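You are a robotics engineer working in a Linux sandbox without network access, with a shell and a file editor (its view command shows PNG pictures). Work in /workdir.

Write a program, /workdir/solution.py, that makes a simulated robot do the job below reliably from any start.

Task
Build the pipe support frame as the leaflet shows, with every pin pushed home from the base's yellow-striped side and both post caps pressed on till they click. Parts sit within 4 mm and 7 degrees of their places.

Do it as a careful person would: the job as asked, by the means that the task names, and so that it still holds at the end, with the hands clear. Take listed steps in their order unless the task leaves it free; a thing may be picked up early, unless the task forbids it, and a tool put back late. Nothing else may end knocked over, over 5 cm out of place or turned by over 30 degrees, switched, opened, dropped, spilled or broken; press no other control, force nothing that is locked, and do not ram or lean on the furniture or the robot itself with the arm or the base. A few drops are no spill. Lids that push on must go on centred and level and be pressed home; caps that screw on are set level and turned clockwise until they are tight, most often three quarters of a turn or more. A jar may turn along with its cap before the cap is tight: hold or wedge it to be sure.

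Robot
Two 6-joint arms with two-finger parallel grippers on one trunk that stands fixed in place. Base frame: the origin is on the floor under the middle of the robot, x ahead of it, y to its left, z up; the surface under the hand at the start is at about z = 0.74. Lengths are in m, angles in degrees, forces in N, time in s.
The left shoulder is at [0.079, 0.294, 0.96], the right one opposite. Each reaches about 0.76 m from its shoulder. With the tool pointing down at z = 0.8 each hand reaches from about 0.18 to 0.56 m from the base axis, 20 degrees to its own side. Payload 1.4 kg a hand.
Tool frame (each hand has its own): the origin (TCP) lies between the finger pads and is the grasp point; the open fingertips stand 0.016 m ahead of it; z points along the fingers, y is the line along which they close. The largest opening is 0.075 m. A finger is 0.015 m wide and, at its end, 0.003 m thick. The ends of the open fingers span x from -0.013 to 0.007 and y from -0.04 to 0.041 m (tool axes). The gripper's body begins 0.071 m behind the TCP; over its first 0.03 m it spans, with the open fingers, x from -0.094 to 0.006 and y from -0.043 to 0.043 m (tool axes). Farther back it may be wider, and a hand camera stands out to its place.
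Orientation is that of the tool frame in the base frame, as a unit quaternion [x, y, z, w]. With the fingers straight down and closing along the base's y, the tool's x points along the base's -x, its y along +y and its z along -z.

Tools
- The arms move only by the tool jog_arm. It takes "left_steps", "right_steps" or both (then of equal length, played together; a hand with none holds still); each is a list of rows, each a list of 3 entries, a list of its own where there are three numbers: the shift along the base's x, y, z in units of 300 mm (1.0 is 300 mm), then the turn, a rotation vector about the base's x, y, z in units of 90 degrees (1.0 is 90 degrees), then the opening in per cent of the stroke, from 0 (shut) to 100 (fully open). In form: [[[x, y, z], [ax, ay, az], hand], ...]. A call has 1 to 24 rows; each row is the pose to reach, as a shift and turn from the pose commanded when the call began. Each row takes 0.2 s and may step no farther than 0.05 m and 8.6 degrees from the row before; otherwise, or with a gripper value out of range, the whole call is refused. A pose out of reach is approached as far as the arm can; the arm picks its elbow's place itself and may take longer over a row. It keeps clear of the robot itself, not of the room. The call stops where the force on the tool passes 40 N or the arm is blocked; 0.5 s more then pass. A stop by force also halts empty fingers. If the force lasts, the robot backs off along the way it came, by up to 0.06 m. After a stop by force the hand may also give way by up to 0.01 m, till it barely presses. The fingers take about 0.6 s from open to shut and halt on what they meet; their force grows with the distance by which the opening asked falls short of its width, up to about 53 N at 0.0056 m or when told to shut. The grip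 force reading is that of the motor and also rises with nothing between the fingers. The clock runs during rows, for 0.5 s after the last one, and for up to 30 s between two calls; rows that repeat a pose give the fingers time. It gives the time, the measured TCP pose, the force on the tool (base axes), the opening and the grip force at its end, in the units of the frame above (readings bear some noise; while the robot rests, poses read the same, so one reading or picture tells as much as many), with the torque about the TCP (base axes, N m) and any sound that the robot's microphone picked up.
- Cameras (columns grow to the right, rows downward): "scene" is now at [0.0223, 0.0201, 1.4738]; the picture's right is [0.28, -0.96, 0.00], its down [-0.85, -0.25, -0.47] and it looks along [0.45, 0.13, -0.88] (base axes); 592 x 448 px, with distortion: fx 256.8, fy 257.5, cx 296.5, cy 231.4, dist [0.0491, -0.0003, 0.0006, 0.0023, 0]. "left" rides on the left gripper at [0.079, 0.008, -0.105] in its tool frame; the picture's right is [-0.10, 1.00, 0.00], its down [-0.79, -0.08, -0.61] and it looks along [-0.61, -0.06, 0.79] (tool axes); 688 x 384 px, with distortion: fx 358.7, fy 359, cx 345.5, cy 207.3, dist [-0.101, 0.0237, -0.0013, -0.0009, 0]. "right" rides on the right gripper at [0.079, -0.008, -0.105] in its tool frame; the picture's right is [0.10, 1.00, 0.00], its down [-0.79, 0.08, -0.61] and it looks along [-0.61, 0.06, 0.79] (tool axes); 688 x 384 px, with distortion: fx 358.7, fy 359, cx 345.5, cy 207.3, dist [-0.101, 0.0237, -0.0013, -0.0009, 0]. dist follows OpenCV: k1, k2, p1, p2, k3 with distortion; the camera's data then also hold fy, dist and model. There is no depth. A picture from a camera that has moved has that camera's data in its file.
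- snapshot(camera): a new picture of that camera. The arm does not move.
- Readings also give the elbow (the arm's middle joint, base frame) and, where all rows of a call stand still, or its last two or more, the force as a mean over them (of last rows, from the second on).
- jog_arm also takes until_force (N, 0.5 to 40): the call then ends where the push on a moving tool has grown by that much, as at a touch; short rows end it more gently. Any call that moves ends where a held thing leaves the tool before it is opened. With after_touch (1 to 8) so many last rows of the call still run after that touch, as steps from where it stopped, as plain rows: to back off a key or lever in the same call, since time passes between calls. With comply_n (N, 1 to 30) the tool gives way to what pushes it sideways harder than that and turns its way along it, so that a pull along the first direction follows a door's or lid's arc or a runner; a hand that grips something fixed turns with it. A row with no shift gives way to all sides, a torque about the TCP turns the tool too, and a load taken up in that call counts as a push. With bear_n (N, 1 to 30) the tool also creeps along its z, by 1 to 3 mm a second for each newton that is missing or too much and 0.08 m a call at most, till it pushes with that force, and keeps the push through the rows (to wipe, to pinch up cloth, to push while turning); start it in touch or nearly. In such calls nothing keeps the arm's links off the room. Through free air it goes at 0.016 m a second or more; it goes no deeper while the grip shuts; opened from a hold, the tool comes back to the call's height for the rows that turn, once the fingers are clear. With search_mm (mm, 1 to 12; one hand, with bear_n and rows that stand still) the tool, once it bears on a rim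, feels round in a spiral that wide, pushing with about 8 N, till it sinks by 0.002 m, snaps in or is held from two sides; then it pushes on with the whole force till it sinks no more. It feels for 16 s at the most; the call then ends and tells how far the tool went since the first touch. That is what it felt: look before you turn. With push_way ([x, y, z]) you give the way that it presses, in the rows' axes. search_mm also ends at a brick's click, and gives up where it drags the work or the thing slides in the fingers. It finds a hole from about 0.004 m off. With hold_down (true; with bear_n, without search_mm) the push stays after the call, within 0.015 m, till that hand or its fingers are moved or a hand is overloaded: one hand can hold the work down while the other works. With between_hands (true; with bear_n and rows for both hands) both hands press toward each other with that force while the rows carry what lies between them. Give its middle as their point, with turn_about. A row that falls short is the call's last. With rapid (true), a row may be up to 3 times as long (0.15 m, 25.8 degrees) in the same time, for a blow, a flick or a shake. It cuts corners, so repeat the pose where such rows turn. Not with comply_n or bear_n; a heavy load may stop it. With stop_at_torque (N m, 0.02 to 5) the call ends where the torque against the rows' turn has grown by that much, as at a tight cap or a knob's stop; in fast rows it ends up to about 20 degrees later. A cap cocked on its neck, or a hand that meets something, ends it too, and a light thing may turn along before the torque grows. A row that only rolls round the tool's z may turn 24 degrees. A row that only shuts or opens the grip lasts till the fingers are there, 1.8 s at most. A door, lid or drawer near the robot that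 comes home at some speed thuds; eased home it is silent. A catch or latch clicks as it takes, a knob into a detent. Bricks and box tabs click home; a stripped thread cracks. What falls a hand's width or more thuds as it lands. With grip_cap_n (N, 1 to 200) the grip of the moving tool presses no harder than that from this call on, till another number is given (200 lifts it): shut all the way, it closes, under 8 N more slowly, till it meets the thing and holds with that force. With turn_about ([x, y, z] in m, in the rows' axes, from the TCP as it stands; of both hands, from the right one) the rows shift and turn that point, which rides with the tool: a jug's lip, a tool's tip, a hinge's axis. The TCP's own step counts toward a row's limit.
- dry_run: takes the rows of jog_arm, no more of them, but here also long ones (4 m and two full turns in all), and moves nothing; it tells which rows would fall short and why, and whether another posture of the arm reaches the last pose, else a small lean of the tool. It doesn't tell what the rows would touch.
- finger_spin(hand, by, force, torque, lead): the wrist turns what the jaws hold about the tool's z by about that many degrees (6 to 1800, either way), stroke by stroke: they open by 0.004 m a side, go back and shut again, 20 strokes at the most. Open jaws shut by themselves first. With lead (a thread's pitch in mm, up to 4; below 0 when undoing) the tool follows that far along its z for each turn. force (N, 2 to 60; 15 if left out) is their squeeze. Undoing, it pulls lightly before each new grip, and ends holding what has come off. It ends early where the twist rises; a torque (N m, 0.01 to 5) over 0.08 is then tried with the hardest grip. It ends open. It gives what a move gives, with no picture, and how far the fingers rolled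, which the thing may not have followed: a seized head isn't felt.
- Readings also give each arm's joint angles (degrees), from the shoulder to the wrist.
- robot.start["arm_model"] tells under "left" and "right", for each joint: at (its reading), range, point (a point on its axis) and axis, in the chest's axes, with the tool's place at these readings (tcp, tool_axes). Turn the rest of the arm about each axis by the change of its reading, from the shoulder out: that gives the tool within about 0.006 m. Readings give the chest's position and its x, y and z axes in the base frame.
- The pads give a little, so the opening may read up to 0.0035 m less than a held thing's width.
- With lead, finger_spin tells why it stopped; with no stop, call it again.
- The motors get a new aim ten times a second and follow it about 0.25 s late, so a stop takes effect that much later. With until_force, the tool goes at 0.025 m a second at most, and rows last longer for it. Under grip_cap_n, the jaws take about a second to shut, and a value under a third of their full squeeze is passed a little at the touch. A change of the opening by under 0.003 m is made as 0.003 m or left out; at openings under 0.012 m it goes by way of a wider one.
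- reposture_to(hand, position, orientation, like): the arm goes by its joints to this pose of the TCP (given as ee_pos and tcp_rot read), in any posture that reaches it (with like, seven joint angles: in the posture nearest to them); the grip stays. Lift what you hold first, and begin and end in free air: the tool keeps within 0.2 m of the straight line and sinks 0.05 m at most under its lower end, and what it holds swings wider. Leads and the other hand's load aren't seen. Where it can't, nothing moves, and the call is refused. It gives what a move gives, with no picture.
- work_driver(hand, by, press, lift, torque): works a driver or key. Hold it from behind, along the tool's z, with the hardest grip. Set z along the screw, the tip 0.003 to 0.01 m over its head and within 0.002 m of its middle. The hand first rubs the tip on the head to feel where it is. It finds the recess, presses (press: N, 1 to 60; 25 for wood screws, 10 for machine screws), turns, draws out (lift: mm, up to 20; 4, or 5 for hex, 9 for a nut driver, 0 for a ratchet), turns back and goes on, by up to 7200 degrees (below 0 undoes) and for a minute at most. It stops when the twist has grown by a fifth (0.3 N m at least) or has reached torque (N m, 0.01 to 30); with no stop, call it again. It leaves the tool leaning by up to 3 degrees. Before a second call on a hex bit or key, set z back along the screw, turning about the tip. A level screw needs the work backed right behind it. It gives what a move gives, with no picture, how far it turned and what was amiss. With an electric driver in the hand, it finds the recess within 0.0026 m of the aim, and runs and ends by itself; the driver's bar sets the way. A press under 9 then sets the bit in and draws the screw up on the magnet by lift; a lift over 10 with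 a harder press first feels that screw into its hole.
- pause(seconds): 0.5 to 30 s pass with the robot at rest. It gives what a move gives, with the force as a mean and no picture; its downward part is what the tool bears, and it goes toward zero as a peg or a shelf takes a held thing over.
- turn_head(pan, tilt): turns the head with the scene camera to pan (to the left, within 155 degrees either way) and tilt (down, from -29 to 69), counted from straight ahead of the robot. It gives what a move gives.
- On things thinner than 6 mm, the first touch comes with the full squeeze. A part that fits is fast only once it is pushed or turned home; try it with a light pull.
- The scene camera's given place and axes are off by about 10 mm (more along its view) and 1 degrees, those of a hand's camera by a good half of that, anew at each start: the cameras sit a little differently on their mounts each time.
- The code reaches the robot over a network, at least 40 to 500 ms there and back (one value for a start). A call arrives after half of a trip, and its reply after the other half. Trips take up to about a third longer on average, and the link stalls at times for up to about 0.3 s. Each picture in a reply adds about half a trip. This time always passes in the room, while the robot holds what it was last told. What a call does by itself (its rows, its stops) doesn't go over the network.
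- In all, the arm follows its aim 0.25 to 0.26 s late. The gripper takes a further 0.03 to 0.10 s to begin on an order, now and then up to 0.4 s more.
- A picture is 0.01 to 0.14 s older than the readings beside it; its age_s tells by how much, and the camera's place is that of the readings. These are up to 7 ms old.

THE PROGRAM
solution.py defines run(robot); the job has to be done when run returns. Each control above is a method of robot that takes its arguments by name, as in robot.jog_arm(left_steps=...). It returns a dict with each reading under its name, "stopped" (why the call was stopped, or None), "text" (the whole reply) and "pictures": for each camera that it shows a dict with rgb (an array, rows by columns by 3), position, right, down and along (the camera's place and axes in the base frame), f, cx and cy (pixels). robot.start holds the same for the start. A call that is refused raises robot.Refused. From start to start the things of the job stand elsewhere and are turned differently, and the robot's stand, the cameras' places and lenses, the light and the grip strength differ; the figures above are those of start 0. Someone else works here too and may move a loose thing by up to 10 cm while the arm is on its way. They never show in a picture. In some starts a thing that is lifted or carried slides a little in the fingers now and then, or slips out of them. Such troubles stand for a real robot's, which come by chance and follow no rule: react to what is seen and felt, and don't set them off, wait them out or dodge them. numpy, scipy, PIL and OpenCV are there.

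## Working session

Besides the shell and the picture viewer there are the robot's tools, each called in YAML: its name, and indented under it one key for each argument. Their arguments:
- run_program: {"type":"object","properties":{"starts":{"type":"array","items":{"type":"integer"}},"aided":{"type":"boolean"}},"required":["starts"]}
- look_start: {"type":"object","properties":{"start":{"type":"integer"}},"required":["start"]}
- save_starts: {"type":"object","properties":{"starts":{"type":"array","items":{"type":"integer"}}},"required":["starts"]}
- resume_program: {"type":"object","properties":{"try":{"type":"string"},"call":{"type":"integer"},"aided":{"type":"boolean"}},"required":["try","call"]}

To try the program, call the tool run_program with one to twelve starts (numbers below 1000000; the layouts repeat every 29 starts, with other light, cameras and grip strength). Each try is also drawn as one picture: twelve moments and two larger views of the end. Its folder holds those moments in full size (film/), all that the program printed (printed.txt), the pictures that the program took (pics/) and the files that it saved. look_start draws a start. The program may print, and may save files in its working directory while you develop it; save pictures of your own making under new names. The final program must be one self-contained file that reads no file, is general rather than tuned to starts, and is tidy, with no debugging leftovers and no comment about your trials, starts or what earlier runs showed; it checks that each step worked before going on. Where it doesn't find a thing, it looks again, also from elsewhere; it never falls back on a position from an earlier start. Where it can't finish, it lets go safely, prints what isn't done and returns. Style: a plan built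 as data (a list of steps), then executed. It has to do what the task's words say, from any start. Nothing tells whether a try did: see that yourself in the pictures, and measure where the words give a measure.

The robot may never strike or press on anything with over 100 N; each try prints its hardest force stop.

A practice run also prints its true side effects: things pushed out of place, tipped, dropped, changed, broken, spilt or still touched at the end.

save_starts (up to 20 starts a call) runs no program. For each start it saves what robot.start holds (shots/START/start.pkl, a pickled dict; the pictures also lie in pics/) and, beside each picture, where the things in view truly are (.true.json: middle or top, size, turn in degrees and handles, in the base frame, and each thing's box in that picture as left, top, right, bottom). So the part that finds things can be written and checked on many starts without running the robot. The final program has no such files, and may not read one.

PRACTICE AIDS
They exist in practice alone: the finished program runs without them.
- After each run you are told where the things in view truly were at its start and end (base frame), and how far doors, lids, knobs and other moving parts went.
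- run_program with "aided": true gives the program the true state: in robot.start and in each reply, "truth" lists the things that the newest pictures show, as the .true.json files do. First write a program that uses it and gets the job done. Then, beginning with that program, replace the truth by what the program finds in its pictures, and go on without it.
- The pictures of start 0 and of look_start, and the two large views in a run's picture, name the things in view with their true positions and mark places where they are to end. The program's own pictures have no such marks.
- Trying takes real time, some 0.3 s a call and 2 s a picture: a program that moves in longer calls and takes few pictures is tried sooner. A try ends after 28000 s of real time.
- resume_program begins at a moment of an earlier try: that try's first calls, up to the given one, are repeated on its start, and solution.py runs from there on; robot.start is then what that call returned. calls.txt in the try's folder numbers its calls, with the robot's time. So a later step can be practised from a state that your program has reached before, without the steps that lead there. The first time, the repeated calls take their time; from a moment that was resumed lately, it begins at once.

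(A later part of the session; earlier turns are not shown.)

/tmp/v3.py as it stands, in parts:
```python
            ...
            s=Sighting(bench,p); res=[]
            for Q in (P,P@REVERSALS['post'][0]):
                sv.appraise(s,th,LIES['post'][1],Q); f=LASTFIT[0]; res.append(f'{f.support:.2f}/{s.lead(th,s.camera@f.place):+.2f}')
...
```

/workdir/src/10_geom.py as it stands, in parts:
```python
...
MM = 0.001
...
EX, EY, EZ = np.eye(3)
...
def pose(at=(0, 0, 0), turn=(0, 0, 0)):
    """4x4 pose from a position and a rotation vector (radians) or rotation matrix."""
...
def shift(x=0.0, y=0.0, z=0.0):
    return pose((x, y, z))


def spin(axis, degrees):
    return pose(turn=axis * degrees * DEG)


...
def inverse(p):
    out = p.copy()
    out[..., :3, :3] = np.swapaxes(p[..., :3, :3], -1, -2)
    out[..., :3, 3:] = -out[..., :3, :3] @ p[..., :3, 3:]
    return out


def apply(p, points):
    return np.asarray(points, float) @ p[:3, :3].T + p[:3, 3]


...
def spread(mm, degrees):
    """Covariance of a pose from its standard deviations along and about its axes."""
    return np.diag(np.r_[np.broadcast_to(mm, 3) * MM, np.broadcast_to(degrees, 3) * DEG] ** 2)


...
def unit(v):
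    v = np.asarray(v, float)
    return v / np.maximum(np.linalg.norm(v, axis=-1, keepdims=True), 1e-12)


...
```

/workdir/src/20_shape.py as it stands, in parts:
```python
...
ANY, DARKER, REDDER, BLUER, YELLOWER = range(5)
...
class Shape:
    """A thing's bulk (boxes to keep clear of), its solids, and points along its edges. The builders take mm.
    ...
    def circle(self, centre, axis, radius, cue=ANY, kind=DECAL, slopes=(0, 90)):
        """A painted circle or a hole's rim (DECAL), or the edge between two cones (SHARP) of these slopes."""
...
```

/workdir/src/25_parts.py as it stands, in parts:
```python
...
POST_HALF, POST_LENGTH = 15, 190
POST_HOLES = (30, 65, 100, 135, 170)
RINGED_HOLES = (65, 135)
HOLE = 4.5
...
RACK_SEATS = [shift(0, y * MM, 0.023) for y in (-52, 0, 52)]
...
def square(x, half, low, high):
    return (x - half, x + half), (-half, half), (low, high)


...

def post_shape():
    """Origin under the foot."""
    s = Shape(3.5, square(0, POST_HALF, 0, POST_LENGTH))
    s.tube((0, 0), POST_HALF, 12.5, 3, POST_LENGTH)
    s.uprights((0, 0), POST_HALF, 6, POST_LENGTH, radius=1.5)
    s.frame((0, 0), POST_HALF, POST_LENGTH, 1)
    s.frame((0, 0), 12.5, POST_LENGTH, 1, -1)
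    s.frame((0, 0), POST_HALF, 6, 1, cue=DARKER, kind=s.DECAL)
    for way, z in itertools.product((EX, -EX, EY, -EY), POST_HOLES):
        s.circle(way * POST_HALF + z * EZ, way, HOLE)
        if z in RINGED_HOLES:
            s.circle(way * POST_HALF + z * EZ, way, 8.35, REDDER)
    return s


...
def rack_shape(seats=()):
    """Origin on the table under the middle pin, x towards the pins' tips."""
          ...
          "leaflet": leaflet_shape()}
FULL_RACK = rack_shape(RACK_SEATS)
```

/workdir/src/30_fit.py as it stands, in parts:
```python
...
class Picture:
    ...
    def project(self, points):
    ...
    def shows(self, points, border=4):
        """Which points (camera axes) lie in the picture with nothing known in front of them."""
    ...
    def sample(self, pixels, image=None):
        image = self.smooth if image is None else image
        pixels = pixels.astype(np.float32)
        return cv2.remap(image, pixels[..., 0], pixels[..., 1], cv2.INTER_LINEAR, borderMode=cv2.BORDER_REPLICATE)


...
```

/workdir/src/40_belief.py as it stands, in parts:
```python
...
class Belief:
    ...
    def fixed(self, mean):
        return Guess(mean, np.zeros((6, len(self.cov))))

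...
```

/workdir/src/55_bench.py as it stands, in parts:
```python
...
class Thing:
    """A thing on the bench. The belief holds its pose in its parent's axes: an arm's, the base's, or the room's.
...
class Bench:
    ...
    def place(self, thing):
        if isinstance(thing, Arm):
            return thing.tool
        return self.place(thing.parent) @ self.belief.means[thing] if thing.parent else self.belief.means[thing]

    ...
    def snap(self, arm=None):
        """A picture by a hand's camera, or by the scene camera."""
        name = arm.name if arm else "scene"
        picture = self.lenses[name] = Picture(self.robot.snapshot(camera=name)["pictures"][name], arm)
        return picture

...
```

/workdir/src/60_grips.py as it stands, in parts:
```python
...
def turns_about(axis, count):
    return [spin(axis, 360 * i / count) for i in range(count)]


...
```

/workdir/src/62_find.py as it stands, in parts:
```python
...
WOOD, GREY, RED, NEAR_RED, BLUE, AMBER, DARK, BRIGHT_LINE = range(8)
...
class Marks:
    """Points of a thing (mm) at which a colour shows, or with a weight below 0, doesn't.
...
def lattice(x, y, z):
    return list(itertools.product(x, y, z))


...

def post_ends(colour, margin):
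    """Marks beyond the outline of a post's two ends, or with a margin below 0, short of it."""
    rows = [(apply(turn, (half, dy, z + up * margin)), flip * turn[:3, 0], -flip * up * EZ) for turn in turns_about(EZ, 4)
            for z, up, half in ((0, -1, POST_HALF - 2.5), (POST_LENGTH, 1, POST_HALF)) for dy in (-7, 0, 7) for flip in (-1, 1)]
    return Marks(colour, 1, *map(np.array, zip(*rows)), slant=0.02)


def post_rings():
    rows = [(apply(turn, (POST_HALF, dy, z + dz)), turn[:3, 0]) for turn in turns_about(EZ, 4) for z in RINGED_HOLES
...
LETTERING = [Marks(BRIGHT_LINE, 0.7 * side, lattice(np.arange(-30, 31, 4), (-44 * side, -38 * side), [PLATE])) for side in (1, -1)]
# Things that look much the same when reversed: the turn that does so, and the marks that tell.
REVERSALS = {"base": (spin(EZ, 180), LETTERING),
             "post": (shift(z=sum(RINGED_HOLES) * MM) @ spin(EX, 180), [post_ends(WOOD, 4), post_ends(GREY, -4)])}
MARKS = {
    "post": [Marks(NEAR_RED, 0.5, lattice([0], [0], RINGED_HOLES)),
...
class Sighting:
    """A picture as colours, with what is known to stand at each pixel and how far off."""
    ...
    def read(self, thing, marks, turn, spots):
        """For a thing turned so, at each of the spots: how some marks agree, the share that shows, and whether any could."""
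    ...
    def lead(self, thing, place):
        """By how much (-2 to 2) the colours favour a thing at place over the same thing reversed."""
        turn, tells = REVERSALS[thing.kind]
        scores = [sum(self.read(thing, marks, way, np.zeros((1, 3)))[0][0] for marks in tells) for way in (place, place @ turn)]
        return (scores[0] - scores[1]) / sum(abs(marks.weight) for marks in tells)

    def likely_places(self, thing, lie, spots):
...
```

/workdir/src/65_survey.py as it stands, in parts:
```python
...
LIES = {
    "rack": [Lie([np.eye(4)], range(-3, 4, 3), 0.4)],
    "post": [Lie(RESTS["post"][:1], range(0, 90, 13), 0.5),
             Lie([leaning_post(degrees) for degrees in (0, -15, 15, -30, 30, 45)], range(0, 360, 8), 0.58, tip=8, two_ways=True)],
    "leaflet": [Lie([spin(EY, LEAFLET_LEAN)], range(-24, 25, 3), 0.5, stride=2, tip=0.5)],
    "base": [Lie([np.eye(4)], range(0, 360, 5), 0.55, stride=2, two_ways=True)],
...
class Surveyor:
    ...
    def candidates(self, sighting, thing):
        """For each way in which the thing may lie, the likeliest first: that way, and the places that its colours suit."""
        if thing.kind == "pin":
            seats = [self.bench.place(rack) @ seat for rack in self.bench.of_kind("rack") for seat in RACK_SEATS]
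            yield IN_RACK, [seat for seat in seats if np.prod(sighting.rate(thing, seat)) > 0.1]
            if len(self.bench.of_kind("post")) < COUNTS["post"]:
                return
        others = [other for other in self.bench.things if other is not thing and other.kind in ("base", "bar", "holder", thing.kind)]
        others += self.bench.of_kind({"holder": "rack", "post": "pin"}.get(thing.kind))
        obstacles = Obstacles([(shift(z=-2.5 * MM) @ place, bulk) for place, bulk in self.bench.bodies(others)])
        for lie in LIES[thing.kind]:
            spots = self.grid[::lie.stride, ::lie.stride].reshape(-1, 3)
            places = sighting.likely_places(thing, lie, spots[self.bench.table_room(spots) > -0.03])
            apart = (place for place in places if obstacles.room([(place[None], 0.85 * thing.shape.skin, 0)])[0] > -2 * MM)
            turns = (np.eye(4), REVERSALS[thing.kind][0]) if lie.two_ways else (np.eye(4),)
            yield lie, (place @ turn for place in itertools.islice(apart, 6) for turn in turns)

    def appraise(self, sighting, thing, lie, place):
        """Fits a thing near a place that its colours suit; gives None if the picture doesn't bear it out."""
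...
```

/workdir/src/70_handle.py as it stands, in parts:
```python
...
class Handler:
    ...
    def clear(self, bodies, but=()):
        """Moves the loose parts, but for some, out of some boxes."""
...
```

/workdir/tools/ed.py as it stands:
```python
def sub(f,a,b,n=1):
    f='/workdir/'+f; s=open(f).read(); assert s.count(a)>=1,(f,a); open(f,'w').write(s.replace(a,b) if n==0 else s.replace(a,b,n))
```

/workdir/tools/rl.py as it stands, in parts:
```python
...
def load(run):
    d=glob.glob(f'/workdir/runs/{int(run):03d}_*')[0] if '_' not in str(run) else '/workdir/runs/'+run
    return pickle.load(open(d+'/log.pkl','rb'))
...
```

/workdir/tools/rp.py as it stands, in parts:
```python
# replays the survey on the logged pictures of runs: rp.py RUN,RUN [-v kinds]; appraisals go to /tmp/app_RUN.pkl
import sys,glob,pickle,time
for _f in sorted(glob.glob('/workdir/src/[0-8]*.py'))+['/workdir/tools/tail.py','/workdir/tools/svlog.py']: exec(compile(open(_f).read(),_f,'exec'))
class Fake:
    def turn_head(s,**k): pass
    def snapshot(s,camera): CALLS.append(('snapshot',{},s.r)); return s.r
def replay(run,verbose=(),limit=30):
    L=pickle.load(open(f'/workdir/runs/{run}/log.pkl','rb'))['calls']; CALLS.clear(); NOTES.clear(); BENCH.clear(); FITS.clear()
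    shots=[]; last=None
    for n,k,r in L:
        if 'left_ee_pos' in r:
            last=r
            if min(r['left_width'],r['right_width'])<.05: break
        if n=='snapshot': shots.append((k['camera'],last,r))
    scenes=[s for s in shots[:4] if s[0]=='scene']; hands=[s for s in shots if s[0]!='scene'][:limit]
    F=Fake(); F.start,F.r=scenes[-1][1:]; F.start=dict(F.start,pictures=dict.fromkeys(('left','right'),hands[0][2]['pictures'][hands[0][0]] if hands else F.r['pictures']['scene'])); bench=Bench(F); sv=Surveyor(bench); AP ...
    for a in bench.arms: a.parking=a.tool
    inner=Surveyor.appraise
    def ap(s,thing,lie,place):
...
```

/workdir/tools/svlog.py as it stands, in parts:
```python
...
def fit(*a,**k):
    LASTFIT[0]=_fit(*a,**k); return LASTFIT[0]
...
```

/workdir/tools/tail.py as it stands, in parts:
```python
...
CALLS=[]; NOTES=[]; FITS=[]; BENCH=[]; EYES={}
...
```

```bash
cd /workdir; cat > /tmp/v4.py <<'E'
from rp import *
from rp import _print,_rate
tiles=[]
for run in sys.argv[1].split(','):
    D=pickle.load(open(f'/workdir/runs/{run}/log.pkl','rb')); L=D['calls']; CALLS.clear(); BENCH.clear()
    foot,top=(((.405,.23,.761),(.353,.396,.761)) if int(run.split('start')[1])%29==15 else ((.554,.195,.75),(.714,.165,.848)))
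    z=unit(np.subtract(top,foot)); y=unit(np.cross(EZ,z)); P=pose(np.mean([foot,top],0)-.095*z,np.c_[np.cross(y,z),y,z])
    F=Fake(); last=None; out=[]
    for i,(n,k,r) in enumerate(L[:75]):
        if 'left_ee_pos' in r: last=r
        if n=='snapshot' and i in D['eyes']:
            F.r=r; F.start=dict(last,pictures=dict.fromkeys(('left','right'),r['pictures'][k['camera']])); bench=Bench(F); bench.eye=lambda p,E=D['eyes'][i]:bench.belief.fixed(E)
            arm={'left':bench.arms[0],'right':bench.arms[1],'scene':None}[k['camera']]; p=bench.snap(arm); th=Thing('post'); sv=Surveyor(bench)
            if not p.shows(apply(inverse(D['eyes'][i])@P,[(0,0,.06),(0,0,.13)])).all(): continue
            s=Sighting(bench,p); res=[]
            sv.appraise(s,th,LIES['post'][1],P); f=LASTFIT[0]
            if f.support>.55 and np.linalg.norm(f.place[:3,3])<.46:
                im=r['pictures'][k['camera']]['rgb'].copy(); c=p.project(apply(f.place,np.array([[0,0,.095]])))[0].astype(int)
                Z=3; big=cv2.resize(im,None,fx=Z,fy=Z,interpolation=cv2.INTER_CUBIC)
                for pt,col in (((0,0,0),(0,255,0)),((0,0,.19),(255,0,255))):
                    q=p.project(apply(f.place,np.array([pt])))[0]; cv2.circle(big,tuple(int(v) for v in (q+.5)*Z),2,col,-1)
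                big=cv2.copyMakeBorder(big,400,400,400,400,cv2.BORDER_CONSTANT); x,y=(c*Z+400); t=big[y-300:y+300,x-300:x+300]
                tiles.append(cv2.resize(t,(450,450),interpolation=cv2.INTER_AREA))
while len(tiles)%4: tiles.append(tiles[0]*0)
cv2.imwrite('/tmp/v4.png',np.vstack([np.hstack(tiles[i:i+4]) for i in range(0,min(12,len(tiles)),4)])[...,::-1])
E
tools/py /tmp/v4.py 018_start97,015_start68,019_start160
```

```text
(no output)
```

View /tmp/v4.png

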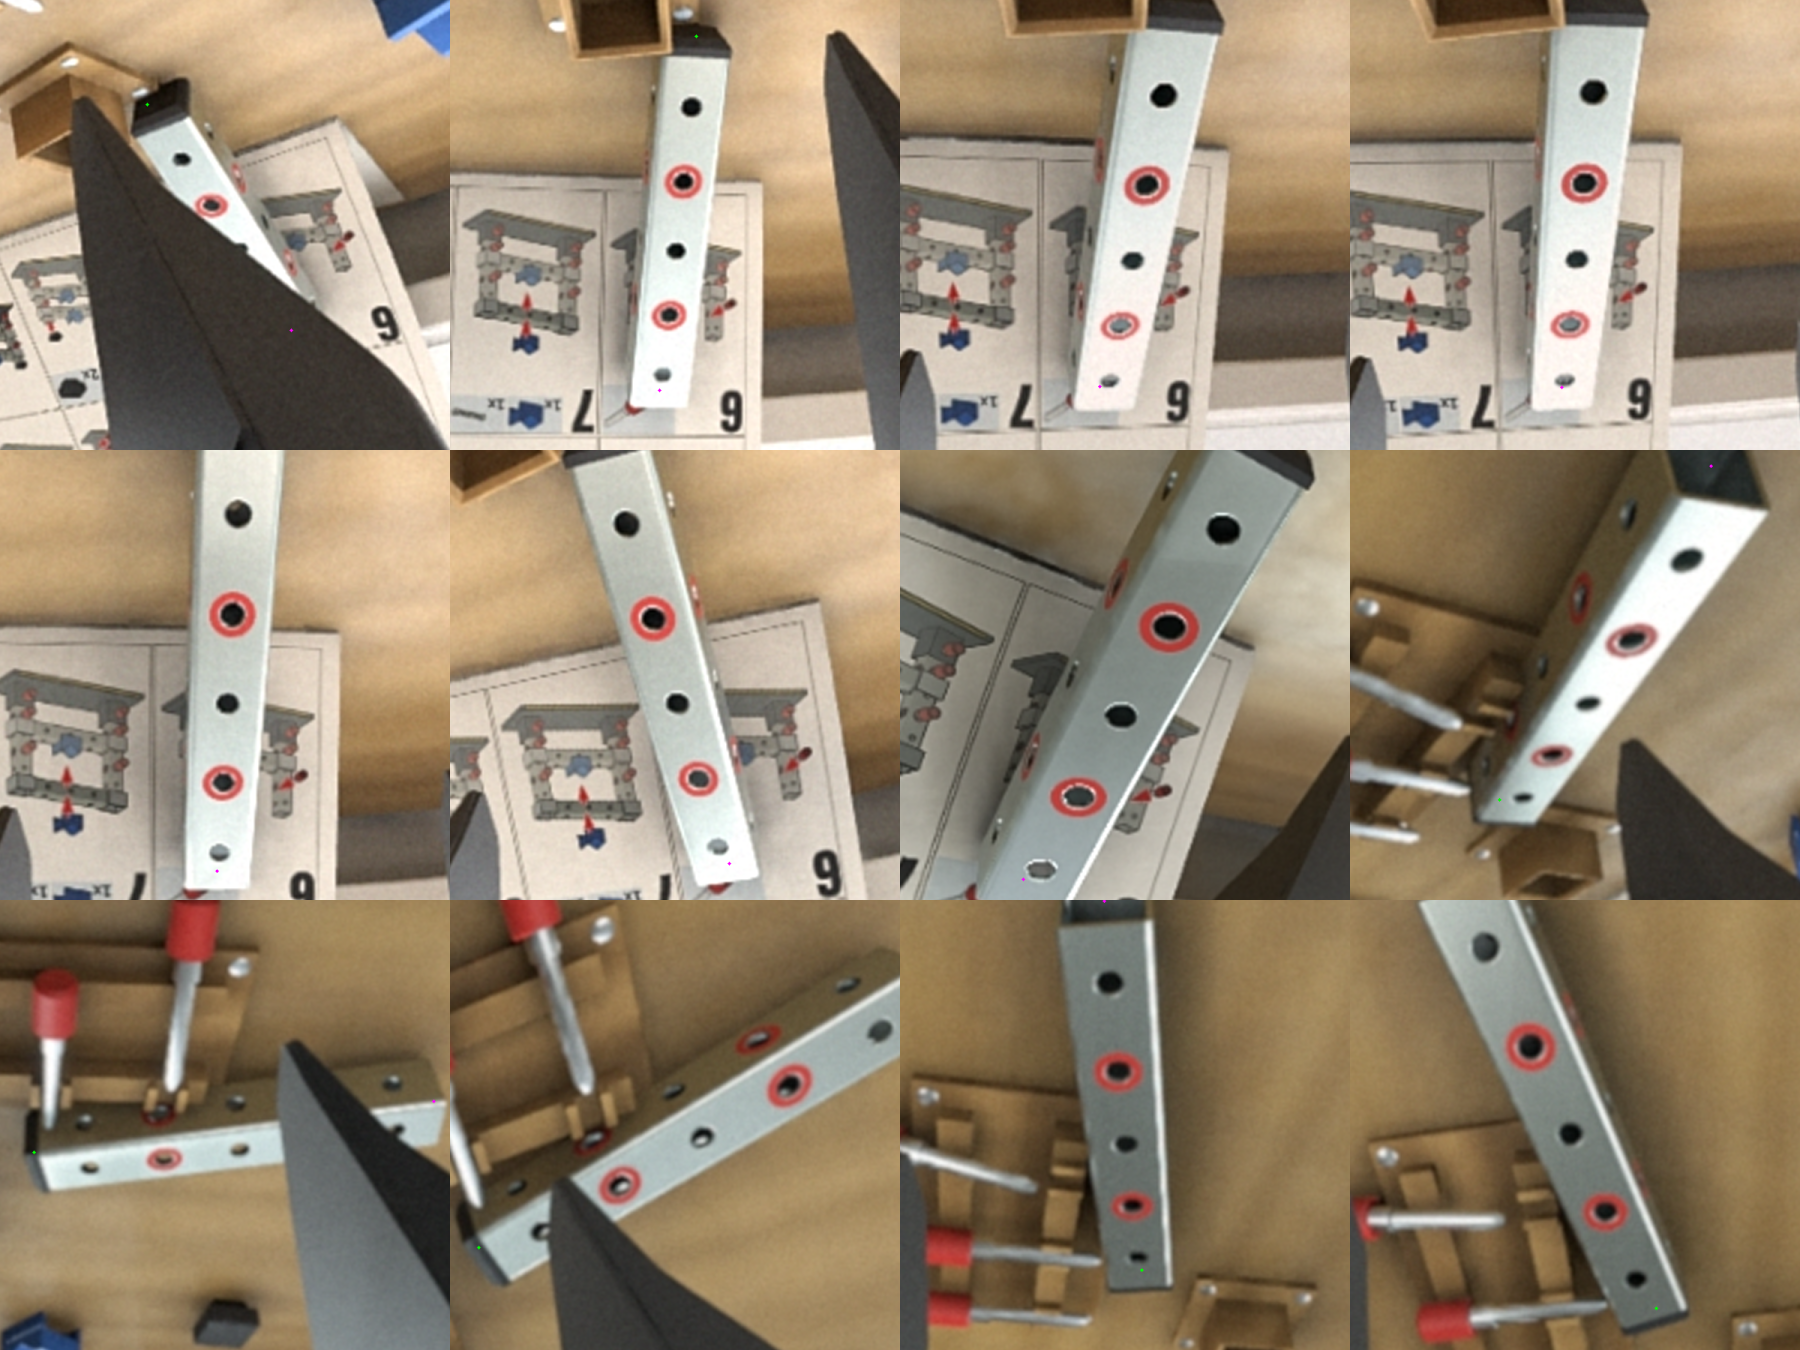

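```bash
cd /workdir; cat src/30_fit.py; cat tools/svlog.py
```

```text
# ---------------------------------------------------------------- fitting shapes to pictures

class Picture:
    """A camera's picture, with the lens model and the solids that stand in the way."""

    def __init__(self, data, arm=None):
        self.arm = arm
        self.rgb = np.ascontiguousarray(data["rgb"])
        self.smooth = cv2.GaussianBlur(self.rgb.astype(np.float32), (0, 0), 0.6)
        self.size = np.array(self.rgb.shape[1::-1])
        self.focal = np.array([data["f"], data.get("fy", data["f"])])
        self.centre = np.array([data["cx"], data["cy"]]) - 0.5
        self.dist = np.array(data.get("dist", np.zeros(5)), float)
        axes = np.column_stack([data["right"], data["down"], data["along"]])
        self.given = pose(data["position"], Rotation.from_matrix(axes).as_matrix())
        self.blockers = []

    def project(self, points):
        depth = np.maximum(points[..., 2], 1e-3)
        x, y = points[..., 0] / depth, points[..., 1] / depth
        k1, k2, p1, p2, k3 = self.dist
        r2 = np.minimum(x * x + y * y, 4.0)
        radial = 1 + r2 * (k1 + r2 * (k2 + r2 * k3))
        return np.stack([x * radial + 2 * p1 * x * y + p2 * (r2 + 2 * x * x),
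                         y * radial + 2 * p2 * x * y + p1 * (r2 + 2 * y * y)], axis=-1) * self.focal + self.centre

    def rays(self, pixels):
        matrix = np.array([[self.focal[0], 0, self.centre[0]], [0, self.focal[1], self.centre[1]], [0, 0, 1]])
        flat = cv2.undistortPoints(np.asarray(pixels, float).reshape(-1, 1, 2), matrix, self.dist)[:, 0]
        return np.column_stack([flat, np.ones(len(flat))])

    def shows(self, points, border=4):
        """Which points (camera axes) lie in the picture with nothing known in front of them."""
        pixels = self.project(points)
        keep = (points[:, 2] > 0.02) & (pixels > border).all(1) & (pixels < self.size - 1 - border).all(1)
        for place, solids, margin in self.blockers:
            back = inverse(place)
            local = apply(back, points)
            for solid in solids:
                keep[keep] = ~solid.hides(back[:3, 3], local[keep], margin)
        return keep

    def sample(self, pixels, image=None):
        image = self.smooth if image is None else image
        pixels = pixels.astype(np.float32)
        return cv2.remap(image, pixels[..., 0], pixels[..., 1], cv2.INTER_LINEAR, borderMode=cv2.BORDER_REPLICATE)


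class Outline:
    """The edges of a shape as they would show in a picture with the shape at `place` (camera axes)."""

    def __init__(self, picture, shape, place):
        at, tangent, out, cue, trust, edge = shape.seen_from(inverse(place)[:3, 3])
        keep = picture.shows(apply(place, at))
        self.share = keep.mean() if len(keep) else 0.0
        self.picture, self.place = picture, place
        self.at, self.cue, self.trust, self.edge = at[keep], cue[keep], trust[keep], edge[keep]
        self.pixels = self.pixels_at(place)
        along = unit(picture.project(apply(place, self.at + 1e-4 * tangent[keep])) - self.pixels)
        self.normal = along[:, ::-1] * [1, -1]
        outward = picture.project(apply(place, self.at + 1e-4 * out[keep])) - self.pixels
        self.normal *= np.where((outward * self.normal).sum(1) < 0, -1, 1)[:, None]
        self.flaw = 0.25 ** 2 + (0.15 * MM * picture.focal[0] / apply(place, self.at)[:, 2]) ** 2
        self.weight = self.trust / (0.5 ** 2 + self.flaw * np.bincount(self.edge)[self.edge] / 2)

    def pixels_at(self, place):
        return self.picture.project(apply(place, self.at))

    def offsets(self, place):
        """How far each point moves along its normal, in pixels, if the shape stands at place."""
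        return ((self.pixels_at(place) - self.pixels) * self.normal).sum(1)

    def jacobian(self):
        return np.column_stack([self.offsets(nudge(self.place, 1e-5 * e)) for e in np.eye(6)]) / 1e-5

    def profiles(self, reach):
        """Edge strength (about 1 for a plain edge) along each point's normal, every half pixel."""
        steps = np.arange(-reach - 0.5, reach + 1, 0.5)
        line = self.pixels[:, None] + steps[None, :, None] * self.normal[:, None]
        along = self.normal[:, None, ::-1] * [1, -1]
        before, middle, after = (self.picture.sample(line + k * along) for k in (-1.5, 0, 1.5))
        colour = (before + middle + after) / 3
        inward = colour[:, :-2] - colour[:, 2:]
        cued = np.maximum((inward * CUES[self.cue][:, None]).sum(2), 0)
        slope = np.where(self.cue[:, None] == ANY, np.linalg.norm(inward, axis=2), cued)
        askew = np.linalg.norm(after - before, axis=2)[:, 1:-1] / 3
        straight = slope ** 2 / (slope ** 2 + 2 * askew ** 2 + 1e-6)
        scale = 3.0 + 0.05 * colour[:, 1:-1].mean(2)
        return steps[1:-1], slope, slope * straight / scale

    def candidates(self, reach, count=4):
        """The strongest edges across each point: their offsets in pixels and their merits in 0..1."""
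        steps, slope, strength = self.profiles(reach)
        low, mid, high = slope[:, :-2], slope[:, 1:-1], slope[:, 2:]
        peaks = np.where((mid >= low) & (mid > high), strength[:, 1:-1], 0)
        where = steps[1:-1] + 0.25 * (high - low) / np.maximum(2 * mid - low - high, 1e-6)
        best = np.argsort(-peaks, axis=1)[:, :count]
        peaks = np.take_along_axis(peaks, best, 1)
        merit = peaks ** 2 / (peaks ** 2 + 0.6 ** 2) * (peaks / (peaks[:, :1] + 1e-6)) ** 0.25
        return np.where(peaks > 0, np.take_along_axis(where, best, 1), 1e3), merit


@dataclass
class Fit:
    """A fitted pose, what the picture says about it (info, pull), and the share of its edges that show."""
    place: np.ndarray
    info: np.ndarray = field(default_factory=lambda: np.zeros((6, 6)))
    pull: np.ndarray = field(default_factory=lambda: np.zeros(6))
    support: float = 0.0
    points: int = 0
    surprise: float = 0.0

    @property
    def worth(self):
        return self.support - 0.004 * self.surprise


def settle(picture, shape, start, prior, cov, reaches=(6, 3, 2.5)):
    """Draws a shape's edges onto the picture's, from `start`, against a prior belief (prior, cov).

    Blur and glare make outlines swell or shrink, so a seventh unknown stands for that.
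    """
    place = start
    for reach in reaches:
        outline = Outline(picture, shape, place)
        if len(outline.at) < 8:
            return Fit(start)
        found, merit = outline.candidates(reach)
        jacobian = np.column_stack([outline.jacobian(), outline.trust == 1])
        stiffness = np.linalg.inv(block_diag(cov, outline.flaw.mean()))
        back, step = np.r_[step_between(place, prior), 0], np.zeros(7)
        leeway = np.minimum((jacobian[:, :6] @ cov * jacobian[:, :6]).sum(1, keepdims=True), reach ** 2 / 4 - 1)
        for part in (1, 0.5, 0.25, 0.1, 0, 0):
            match = merit * np.exp(-0.5 * (found - (jacobian @ step)[:, None]) ** 2 / (0.8 ** 2 + part * leeway))
            share = match / (match.sum(1, keepdims=True) + 0.15)
            info = (jacobian.T * (outline.weight * share.sum(1))) @ jacobian
            pull = jacobian.T @ (outline.weight * (share * np.where(share > 0, found, 0)).sum(1))
            step = np.linalg.solve(info + stiffness, pull + stiffness @ back)
        place = nudge(place, step[:6])
    hits = (merit * np.exp(-0.5 * (found - (jacobian @ step)[:, None]) ** 2)).max(1)
    off = step_between(prior, place)
    swell = info[:6, 6] / (info[6, 6] + stiffness[6, 6])
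    info, pull = info[:6, :6] - np.outer(swell, info[6, :6]), pull[:6] - swell * pull[6]
    return Fit(place, info, pull - info @ step[:6], np.average(hits, weights=outline.trust), len(hits),
               off @ stiffness[:6, :6] @ off)


def fit(picture, shape, prior, cov, tries=3):
    """Finds a shape near where it is believed to be (camera axes), anywhere within that belief."""
    outline = Outline(picture, shape, prior)
    if len(outline.at) < 8:
        return Fit(prior)
    root = np.linalg.cholesky(cov)
    moves = outline.jacobian() @ root
    _, sizes, ways = np.linalg.svd(moves / np.sqrt(len(moves)), full_matrices=False)
    if sizes[0] < 1.2:
        return settle(picture, shape, prior, prior, cov)
    reach = int(np.clip(3.5 * np.linalg.norm(moves, axis=1).max(), 6, 70))
    steps, _, strength = outline.profiles(reach)
    merit = (strength ** 2 / (strength ** 2 + 1.0)).astype(np.float32)
    rng = np.random.default_rng(0)
    draws = np.vstack([np.zeros(6), rng.normal(size=(2500, 6)) * 1.3 * np.minimum(sizes / 2, 1)]) @ ways
    rows = np.arange(len(moves))
    for blur in np.geomspace(max(sizes[0] / 3, 1.0), 1.0, 4):
        soft = cv2.GaussianBlur(cv2.dilate(merit, np.ones((1, 2 * int(blur) + 1))), (0, 1), 2 * blur)
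        index = np.clip(np.rint((draws @ moves.T - steps[0]) * 2).astype(int), 0, len(steps) - 1)
        score = soft[rows, index] @ outline.trust / outline.trust.sum() - 0.003 * (draws ** 2).sum(1)
        kept = []
        for i in np.argsort(-score)[:400]:
            if all(np.linalg.norm(ways @ (draws[i] - other) * sizes) > 1.5 * blur for other in kept):
                kept.append(draws[i])
                if len(kept) == 10:
                    break
        jitter = rng.normal(size=(120, 6)) * np.minimum(0.7 * blur / sizes, 0.6) @ ways
        draws = (np.array(kept)[:, None] + np.vstack([np.zeros(6), jitter])).reshape(-1, 6)
    fits = [settle(picture, shape, nudge(prior, root @ draw), prior, cov) for draw in kept[:tries]]
    return max(fits, key=lambda f: f.worth)

# dev: trace of the survey; report against the truth when aided
_rate=Sighting.rate; RATED=[0,0]
def rate(self,thing,place):
    r=_rate(self,thing,place); RATED[:]=r; return r
Sighting.rate=rate
_fit=fit; LASTFIT=[None]
def fit(*a,**k):
    LASTFIT[0]=_fit(*a,**k); return LASTFIT[0]
_appraise=Surveyor.appraise; TRIED=[]
def appraise(self,s,thing,lie,place):
    r=_appraise(self,s,thing,lie,place); f=LASTFIT[0]
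    TRIED.append((f.worth+.5*RATED[0]+.3*RATED[1],f'{xyz(place)} y{heading(place):.0f} t{np.degrees(np.arccos(place[2,2].clip(-1,1))):.0f} n{f.points} sup {f.support:.2f} sur {f.surprise:.0f} col {RATED[0]:.2f} sh {RATED[1]:.2f} {"ok" if r else "no"}'))
    return r
Surveyor.appraise=appraise
_search=Surveyor.search
def search(self,s,thing):
    TRIED.clear(); old=thing in self.bench.things; r=_search(self,s,thing)
    if r or old or TRIED: note('  search',s.picture.call+1,thing.kind,'old' if old else 'new','FOUND c%d'%thing.credit if r else 'none',' | '.join(t for _,t in sorted(TRIED,reverse=True)[:2]))
    return r
Surveyor.search=search
_review=Surveyor.review
def review(self,s,thing):
    c=thing.credit; P=self.bench.place(thing); _review(self,s,thing)
    if thing.credit<c: note('  review',thing.kind,xyz(P),c,'->',thing.credit,np.round(_rate(s,thing,P),2))
Surveyor.review=review
traced(Surveyor,'peer_at',lambda s,sh,p:f'{[k for k,v in SHAPES.items() if v is sh][0]} {xyz(p)}')
def report(bench):
    T=[]
    for n,k,r in CALLS[::-1]:
        for t in r.get('truth',[]):
            if t['name'] in KIND and not any(u['name']==t['name'] and np.linalg.norm(np.subtract(u['centre'],t['centre']))<.015 for u in T): T.append(t)
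    if not T: return
    out=[]; used=set(); mid=lambda th:apply(bench.place(th),EZ*MID[th.kind])
    off=np.median([min((t['centre']-mid(th) for t in T if KIND[t['name']]==th.kind),key=np.linalg.norm,default=np.zeros(3)) for th in bench.things if th.kind in MID],axis=0)
    for th in bench.things:
        if th.kind in MID:
            P=bench.place(th); c=mid(th)+off; d,i=min([(np.linalg.norm(t['centre']-c),i) for i,t in enumerate(T) if KIND[t['name']]==th.kind],default=(9,0))
            if d>.03: out.append(f'FALSE {th.kind} {c.round(2).tolist()}'); continue
            used.add(i); per={'base':360,'post':90,'bar':180,'cradle':180,'cap':90,'pin':360}[th.kind]
            dy=wrap(heading(P)-90*(th.kind=='pin')-T[i]['yaw'],per); tilt=np.degrees(np.arccos(P[2,0 if th.kind=='pin' else 2].clip(-1,1)))
            if d>.006 or abs(dy)>4 or abs(tilt-T[i]['tilt'])>4: out.append(f'{th.kind} d{d/MM:.0f} y{dy:.0f} t{tilt:.0f}/{T[i]["tilt"]}')
    out+=[f'MISS {KIND[t["name"]]} {np.round(t["centre"],2).tolist()}' for i,t in enumerate(T) if i not in used]
    out+=[f'{k}:{len(bench.of_kind(k))}' for k in COUNTS if len(bench.of_kind(k))!=COUNTS[k]]+([f'unsure {u}'] if 0<len(u:=[t.kind for t in bench.things if t.credit<1])<6 else [])
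    R=[bench.place(t)[:2,3] for t in bench.of_kind('rack')]
    out+=[f'FALSE holder {xyz(bench.place(h))}' for h in bench.of_kind('holder') if min(np.linalg.norm(np.abs(bench.place(h)[:2,3]-r)-[.13,.066]) for r in R)>.006]
    _print('survey',(off/MM).round(0),sum(n=='snapshot' for n,_,_ in CALLS),'pics','; '.join(out)); note('survey',out)
```

```bash
cd /workdir; cat > /tmp/e.py <<'E'
import sys; sys.path.insert(0,'/workdir/tools')
from ed import sub
sub('src/62_find.py','''def post_ends(colour, margin):
    """Marks beyond the outline of a post's two ends, or with a margin below 0, short of it."""
    rows = [(apply(turn, (half, dy, z + up * margin)), flip * turn[:3, 0], -flip * up * EZ) for turn in turns_about(EZ, 4)
            for z, up, half in ((0, -1, POST_HALF - 2.5), (POST_LENGTH, 1, POST_HALF)) for dy in (-7, 0, 7) for flip in (-1, 1)]
    return Marks(colour, 1, *map(np.array, zip(*rows)), slant=0.02)


''','')
sub('src/62_find.py','''# Things that look much the same when reversed: the turn that does so, and the marks that tell.
REVERSALS = {"base": (spin(EZ, 180), LETTERING),
             "post": (shift(z=sum(RINGED_HOLES) * MM) @ spin(EX, 180), [post_ends(WOOD, 4), post_ends(GREY, -4)])}
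''','''# The turns that leave a thing looking much the same.
REVERSALS = {"base": spin(EZ, 180), "post": shift(z=sum(RINGED_HOLES) * MM) @ spin(EX, 180)}
''')
sub('src/62_find.py','''        turn, tells = REVERSALS[thing.kind]
        scores = [sum(self.read(thing, marks, way, np.zeros((1, 3)))[0][0] for marks in tells) for way in (place, place @ turn)]
        return (scores[0] - scores[1]) / sum(abs(marks.weight) for marks in tells)
''','''        sign = {"base": self.lettering, "post": self.footing}[thing.kind]
        return sign(thing, place) - sign(thing, place @ REVERSALS[thing.kind])

    def lettering(self, base, place):
        """How plainly (-1 to 1) the lettering runs along a base's striped side."""
        return sum(self.read(base, marks, place, np.zeros((1, 3)))[0][0] for marks in LETTERING) / 1.4

    def footing(self, post, place):
        """How plainly (-1 to 1) a post's metal goes on past its first hole as it does at the foot: 24 mm, not 20."""
        local = inverse(self.camera) @ place
        face = min((local @ turn for turn in turns_about(EZ, 4)), key=lambda face: face[:3, 0] @ face[:3, 3])
        points = apply(face, np.array(lattice([POST_HALF], (-8, -4, 0, 4, 8), POST_HOLES[0] - np.array((16, 22, 27)))) * MM)
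        shows = self.picture.shows(points).reshape(-1, 3).all(axis=1)
        pixels = self.picture.project(points).reshape(-1, 3, 2)
        metal, between, beyond = np.swapaxes(np.log(self.picture.sample(pixels) + 8), 0, 1)
        plain = np.minimum(np.linalg.norm(pixels[:, 0] - pixels[:, 2], axis=1) / 8, 1) ** 2
        step = beyond - metal
        return np.mean(shows * plain * np.clip(((beyond + metal - 2 * between) * step).sum(axis=1) / ((step ** 2).sum(axis=1) + 0.1), -1, 1))
''')
sub('src/65_survey.py','REVERSALS[thing.kind][0]','REVERSALS[thing.kind]')
E
tools/py /tmp/e.py; sed -i "s/REVERSALS\['post'\]\[0\]/REVERSALS['post']/; s/L\[:75\]/L[:200]/" /tmp/v3.py; ls runs | awk -F_start '{l=$2%29; if(l==10||l==15) print}' | tr '\n' ' '; tools/py /tmp/v3.py 018_start97,015_start68,019_start160,018_start131
```

```text
015_start68 015_start73 016_start102 018_start131 018_start97 019_start160 018_start97 l0.62 0.74/+0.00 0.72/+0.00 | l0.57 0.00/+0.00 0.81/+0.05 | r0.61 0.79/-0.07 0.67/+0.33 | r0.93 0.62/+0.13 0.58/-0.14 | l0.57 0.85/+0.52 0.78/-0.05 | l0.44 0.89/+0.96 0.81/-0.07 | l0.40 0.82/+0.23 0.68/-0.44 | l0.40 0.88/+1.30 0.76/-0.52 | l0.38 0.89/+1.91 0.85/-1.87 | l0.39 0.78/+1.92 0.83/-1.72 | r0.84 0.77/+0.01 0.68/-0.04 | r0.67 0.82/+0.23 0.78/-0.03 | r0.66 0.81/-0.45 0.73/+0.66 | r0.68 0.80/+0.41 0.75/-0.30 | r0.76 0.79/+0.59 0.73/+0.16 | r0.78 0.69/+0.20 0.59/-0.01 | r0.41 0.84/+0.92 0.71/+0.41 | r0.54 0.79/+0.00 0.79/+0.00 | r0.48 0.77/+0.86 0.76/+0.44 | r0.47 0.77/+0.78 0.75/+0.43
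015_start68 l0.59 0.82/+0.00 0.69/+0.00 | r0.66 0.73/+0.22 0.69/-0.16 | r0.59 0.65/+0.53 0.62/-0.18 | l0.36 0.80/-0.19 0.71/-0.27 | r0.74 0.64/+0.48 0.61/-0.48 | l0.33 0.82/+1.14 0.70/+0.26 | l0.27 0.75/+1.05 0.71/-0.99
019_start160 l0.26 0.69/+0.95 0.68/-0.66 | l0.38 0.74/+1.19 0.64/+0.40 | l0.29 0.80/+1.22 0.82/+0.66 | l0.30 0.81/+1.02 0.83/+0.46 | l0.33 0.84/+1.67 0.86/+1.85 | l0.30 0.82/+0.73 0.85/+0.98 | l0.28 0.80/+1.25 0.81/+0.98 | l0.30 0.79/+0.94 0.81/+0.75 | l0.19 0.62/+0.00 0.80/+0.00 | l0.16 0.65/+0.00 0.76/+0.00
018_start131 l0.26 0.72/+0.78 0.71/-0.59 | l0.42 0.70/+1.55 0.60/+0.23 | r0.85 0.79/-0.01 0.66/-0.05 | r0.84 0.70/-0.00 0.67/+0.01 | l0.33 0.83/+1.92 0.81/+1.94 | l0.33 0.85/+1.93 0.87/+1.93 | l0.39 0.76/+1.61 0.65/+0.46
```

```bash
cd /workdir; cat src/20_shape.py | sed -n 1,134p
```

```text
# ---------------------------------------------------------------- shapes

ANY, DARKER, REDDER, BLUER, YELLOWER = range(5)
CUES = np.array([[0, 0, 0], [-.58, -.58, -.58], [1.2, -1.2, 0], [-1.0, 0, 1.0], [.6, .6, -1.2]])


class Solid:
    """A convex body that hides what lies behind it."""

    def __init__(self, corners):
        self.corners = np.asarray(corners, float)
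        self.planes = np.unique(ConvexHull(self.corners).equations.round(7), axis=0)

    def entry(self, eye, points, margin):
        """The share of their way at which sight lines from eye to the points enter the body grown by margin, or inf."""
        normals, offsets = self.planes[:, :3], self.planes[:, 3] - margin
        start = normals @ eye + offsets
        slope = (points - eye) @ normals.T
        slope[np.abs(slope) < 1e-12] = 1e-12
        t = -start / slope
        enter = np.where(slope < 0, t, 0).max(axis=1)
        leave = np.where(slope > 0, t, 1).min(axis=1)
        return np.where(enter < np.minimum(leave, 1), enter, np.inf)

    def hides(self, eye, points, margin):
        return np.isfinite(self.entry(eye, points, margin))


def box(x, y, z):
    """Solid between the given pairs of limits, in mm."""
    return Solid(np.array(list(itertools.product(x, y, z))) * MM)


def beads(a, b, pitch):
    """Points from a to b, both included, no farther apart than pitch."""
    return np.linspace(a, b, 1 + int(np.ceil(np.linalg.norm(np.subtract(b, a)) / pitch)))


def box_edges(limits, pitch):
    corners = np.array(list(itertools.product(*limits)), float)
    pairs = [(a, b) for a, b in itertools.combinations(corners, 2) if np.count_nonzero(a - b) == 1]
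    return np.unique(np.vstack([beads(a, b, pitch) for a, b in pairs]), axis=0)


class Shape:
    """A thing's bulk (boxes to keep clear of), its solids, and points along its edges. The builders take mm.

    Every edge point has a tangent, the normals of the two faces that meet there, a rounding
    radius, a colour cue that holds towards the inside, and a name for the edge it lies on.
    """

    SHARP, DECAL, BARREL = range(3)

    def __init__(self, pitch, *bulk):
        self.pitch = pitch
        self.bulk = np.array(bulk, float).reshape(-1, 3, 2) * MM
        self.skin = np.vstack([np.zeros((0, 3))] + [box_edges(limits, 14 * MM) for limits in self.bulk])
        self.solids = []
        self.rows = np.zeros((0, 16))
        self.edge_count = 0

    def _add(self, points, tangents, first, second, radius, cue, kind):
        n = len(points)
        columns = [np.asarray(points) * MM] + [np.broadcast_to(v, (n, 3)) for v in (tangents, first, second)]
        extra = np.broadcast_to([radius * MM, cue, kind, self.edge_count], (n, 4))
        self.rows = np.vstack([self.rows, np.hstack(columns + [extra])])
        self.edge_count += 1

    def line(self, a, b, first, second, radius=0.0, cue=ANY, kind=SHARP):
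        a, b = np.array(a, float), np.array(b, float)
        n = max(2, int(round(np.linalg.norm(b - a) / self.pitch)))
        t = (np.arange(n) + 1.0) / (n + 1)
        self._add(a + t[:, None] * (b - a), unit(b - a), unit(first), unit(second), radius, cue, kind)

    def circle(self, centre, axis, radius, cue=ANY, kind=DECAL, slopes=(0, 90)):
        """A painted circle or a hole's rim (DECAL), or the edge between two cones (SHARP) of these slopes."""
        u = unit(np.cross(axis, EZ if abs(axis[2]) < 0.9 else EX))
        n = max(12, int(2 * np.pi * radius / self.pitch * 1.5))
        angles = (np.arange(n)[:, None] + 0.5) * 2 * np.pi / n
        out = np.cos(angles) * u + np.sin(angles) * np.cross(axis, u)
        faces = [np.cos(slope * DEG) * axis + np.sin(slope * DEG) * out for slope in slopes]
        self._add(np.array(centre) + radius * out, np.cross(axis, out), *faces, 0, cue, kind)

    def barrel(self, a, b, radius, cue=ANY):
        """Both outlines of a cylinder."""
        for side in (-1, 1):
            self.line(a, b, side * EX, side * EX, radius, cue, self.BARREL)

    def frame(self, centre, half, z, up, outward=1, radius=0.0, cue=ANY, kind=SHARP):
        """A level rectangle where upright walls meet a face that looks up (1) or down (-1)."""
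        centre, half = np.array([*centre, z], float), np.array([*np.broadcast_to(half, 2), 0])
        for way, along in ((EX, EY), (-EX, EY), (EY, EX), (-EY, EX)):
            middle = centre + way * half
            faces = (up * EZ, outward * way) if kind == self.SHARP else (outward * way, up * EZ)
            self.line(middle - along * half, middle + along * half, *faces, radius, cue, kind)

    def uprights(self, centre, half, low, high, radius=0.0, cue=ANY):
        for sx, sy in itertools.product((-1, 1), repeat=2):
            x, y = np.array(centre) + np.array([sx, sy]) * half
            self.line((x, y, low), (x, y, high), sx * EX, sy * EY, radius, cue)

    def tube(self, centre, outer, inner, low, high):
        x, y = centre
        for s in (-1, 1):
            self.solids += [box((x + s * inner, x + s * outer), (y - outer, y + outer), (low, high)),
                            box((x - outer, x + outer), (y + s * inner, y + s * outer), (low, high))]

    def include(self, other, offset):
        self.solids += [Solid(solid.corners + offset) for solid in other.solids]
        self.rows = np.vstack([self.rows, other.rows + np.r_[offset, np.zeros(12), self.edge_count]])
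        self.edge_count += other.edge_count

    def seen_from(self, eye):
        """The edge points that show from eye: places, tangents, outward ways, cues, trusts, edge names."""
        at, tangent, first, second = (self.rows[:, i:i + 3].copy() for i in (0, 3, 6, 9))
        radius, cue, kind, edge = self.rows[:, 12:].T
        sight = unit(eye - at)
        facing_first, facing_second = (sight * first).sum(1), (sight * second).sum(1)
        sharp, decal, barrel = (kind == k for k in (self.SHARP, self.DECAL, self.BARREL))
        outline = sharp & (facing_first * facing_second < 0)
        crease = sharp & (np.minimum(facing_first, facing_second) > 0.12)
        across = unit(np.cross(tangent, sight))
        side = np.where(barrel, first[:, 0], (across * np.where(decal[:, None], second, first + second)).sum(1))
        out = across * np.sign(side)[:, None]
        axis = at - np.where(sharp, radius, 0)[:, None] * (first + second)
        at = axis + radius[:, None] * np.where(crease[:, None], unit(first + second), out)
        keep = (outline | crease | barrel | (decal & (facing_first > 0.3))) & (np.abs((tangent * sight).sum(1)) < 0.985)
        for solid in self.solids:
            keep[keep] = ~solid.hides(eye, at[keep], -0.35 * MM - 0.3 * radius[keep].max(initial=0) * ~barrel.any())
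        trust = np.where(crease, np.where(radius > 0, 0.25, 0.7), 1.0)
        cue = np.where(crease, ANY, cue).astype(int)
        return at[keep], tangent[keep], out[keep], cue[keep], trust[keep], edge[keep].astype(int)
```

```bash
cd /workdir; cat > /tmp/e.py <<'E'
import sys; sys.path.insert(0,'/workdir/tools')
from ed import sub
sub('src/25_parts.py','''def post_shape():
    """Origin under the foot."""
    s = Shape(3.5, square(0, POST_HALF, 0, POST_LENGTH))
''','''def drilled(s):
    """Gives a shape the holes and rings of a post."""
    for way, z in itertools.product((EX, -EX, EY, -EY), POST_HOLES):
        s.circle(way * POST_HALF + z * EZ, way, HOLE)
        if z in RINGED_HOLES:
            s.circle(way * POST_HALF + z * EZ, way, 8.35, REDDER)
    return s


def post_shape():
    """Origin under the foot."""
    s = Shape(3.5, square(0, POST_HALF, 0, POST_LENGTH))
''')
sub('src/25_parts.py','''cue=DARKER, kind=s.DECAL)
    for way, z in itertools.product((EX, -EX, EY, -EY), POST_HOLES):
        s.circle(way * POST_HALF + z * EZ, way, HOLE)
        if z in RINGED_HOLES:
            s.circle(way * POST_HALF + z * EZ, way, 8.35, REDDER)
    return s
''','''cue=DARKER, kind=s.DECAL)
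    return drilled(s)
''')
sub('src/25_parts.py','''FULL_RACK = rack_shape(RACK_SEATS)''','''FULL_RACK = rack_shape(RACK_SEATS)
DRILLING = drilled(Shape(3.5))''')
sub('src/62_find.py','''        sign = {"base": self.lettering, "post": self.footing}[thing.kind]
        return sign(thing, place) - sign(thing, place @ REVERSALS[thing.kind])

    def lettering(self, base, place):
        """How plainly (-1 to 1) the lettering runs along a base's striped side."""
        return sum(self.read(base, marks, place, np.zeros((1, 3)))[0][0] for marks in LETTERING) / 1.4

    def footing(self, post, place):
        """How plainly (-1 to 1) a post's metal goes on past its first hole as it does at the foot: 24 mm, not 20."""
        local = inverse(self.camera) @ place
''','''        if thing.kind == "base":
            return sum(self.read(thing, marks, place, np.zeros((1, 3)))[0][0] for marks in LETTERING) / 0.7
        local = fit(self.picture, DRILLING, inverse(self.camera) @ place, spread((1.5, 1.5, 4), (0.7, 0.7, 2))).place
        return self.footing(local) - self.footing(local @ REVERSALS["post"])

    def footing(self, local):
        """How plainly (-1 to 1) a post's metal goes on past its first hole as it does at the foot: 24 mm, not 20."""
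''')
E
tools/py /tmp/e.py; tools/py /tmp/v3.py 018_start97,015_start68,019_start160,018_start131,016_start102,015_start73
```

```text
018_start97 l0.62 0.73/+0.19 0.75/+0.00 | r0.61 0.92/-0.16 0.89/+0.21 | r0.93 0.69/+0.15 0.70/-0.14 | l0.57 0.89/+0.46 0.87/-0.12 | l0.44 0.91/+0.82 0.90/-0.61 | l0.40 0.92/+0.53 0.89/-0.78 | l0.40 0.91/+1.28 0.91/-0.87 | l0.38 0.93/+1.91 0.94/-1.82 | l0.39 0.93/+1.91 0.93/-1.69 | r0.84 0.83/-0.03 0.64/-0.06 | r0.67 0.84/+0.14 0.84/-0.03 | r0.66 0.82/-0.65 0.83/+0.64 | r0.68 0.81/+0.43 0.81/-0.32 | r0.76 0.75/+0.53 0.72/-0.15 | r0.78 0.66/+0.20 0.62/-0.03 | r0.54 0.75/+0.00 0.74/+0.00 | r0.48 0.83/+0.53 0.84/-0.11 | r0.48 0.81/+0.53 0.82/-0.13
015_start68 l0.59 0.79/+0.15 0.75/+0.00 | r0.66 0.73/+0.25 0.72/-0.16 | r0.59 0.69/+0.44 0.65/-0.23 | l0.36 0.95/+0.20 0.95/-0.58 | r0.74 0.65/+0.50 0.63/-0.48 | l0.33 0.87/+1.12 0.88/-0.65 | l0.27 0.87/+0.95 0.88/-0.81
019_start160 l0.26 0.70/+0.98 0.70/-0.88 | l0.38 0.79/+1.27 0.79/-0.11 | l0.28 0.83/+1.00 0.78/-0.43 | l0.30 0.89/+0.69 0.82/+0.68 | l0.33 0.86/+1.44 0.75/+1.71 | l0.30 0.85/+0.23 0.82/+0.84 | l0.28 0.84/+0.95 0.77/-0.42 | l0.30 0.88/+0.74 0.81/+0.82 | l0.18 0.83/+0.00 0.90/+0.00 | l0.16 0.78/+0.00 0.90/+0.00
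018_start131 l0.26 0.77/+0.96 0.76/-0.85 | l0.42 0.70/+1.22 0.68/+0.35 | l0.33 0.95/+1.77 0.85/+1.66 | l0.33 0.94/+1.58 0.82/+1.82 | l0.39 0.85/+1.56 0.83/-0.76
016_start102 l0.27 0.75/+0.67 0.75/-0.54 | l0.37 0.93/+0.90 0.95/-0.57 | l0.42 0.86/+0.80 0.85/+0.02
015_start73 l0.27 0.73/+0.82 0.72/-0.71 | l0.37 0.91/+0.95 0.93/-0.51 | l0.30 0.83/+0.00 0.84/+0.00 | l0.33 0.87/+0.88 0.80/-0.49 | l0.35 0.90/+0.81 0.80/+1.77 | l0.31 0.93/+0.58 0.90/+1.00
```

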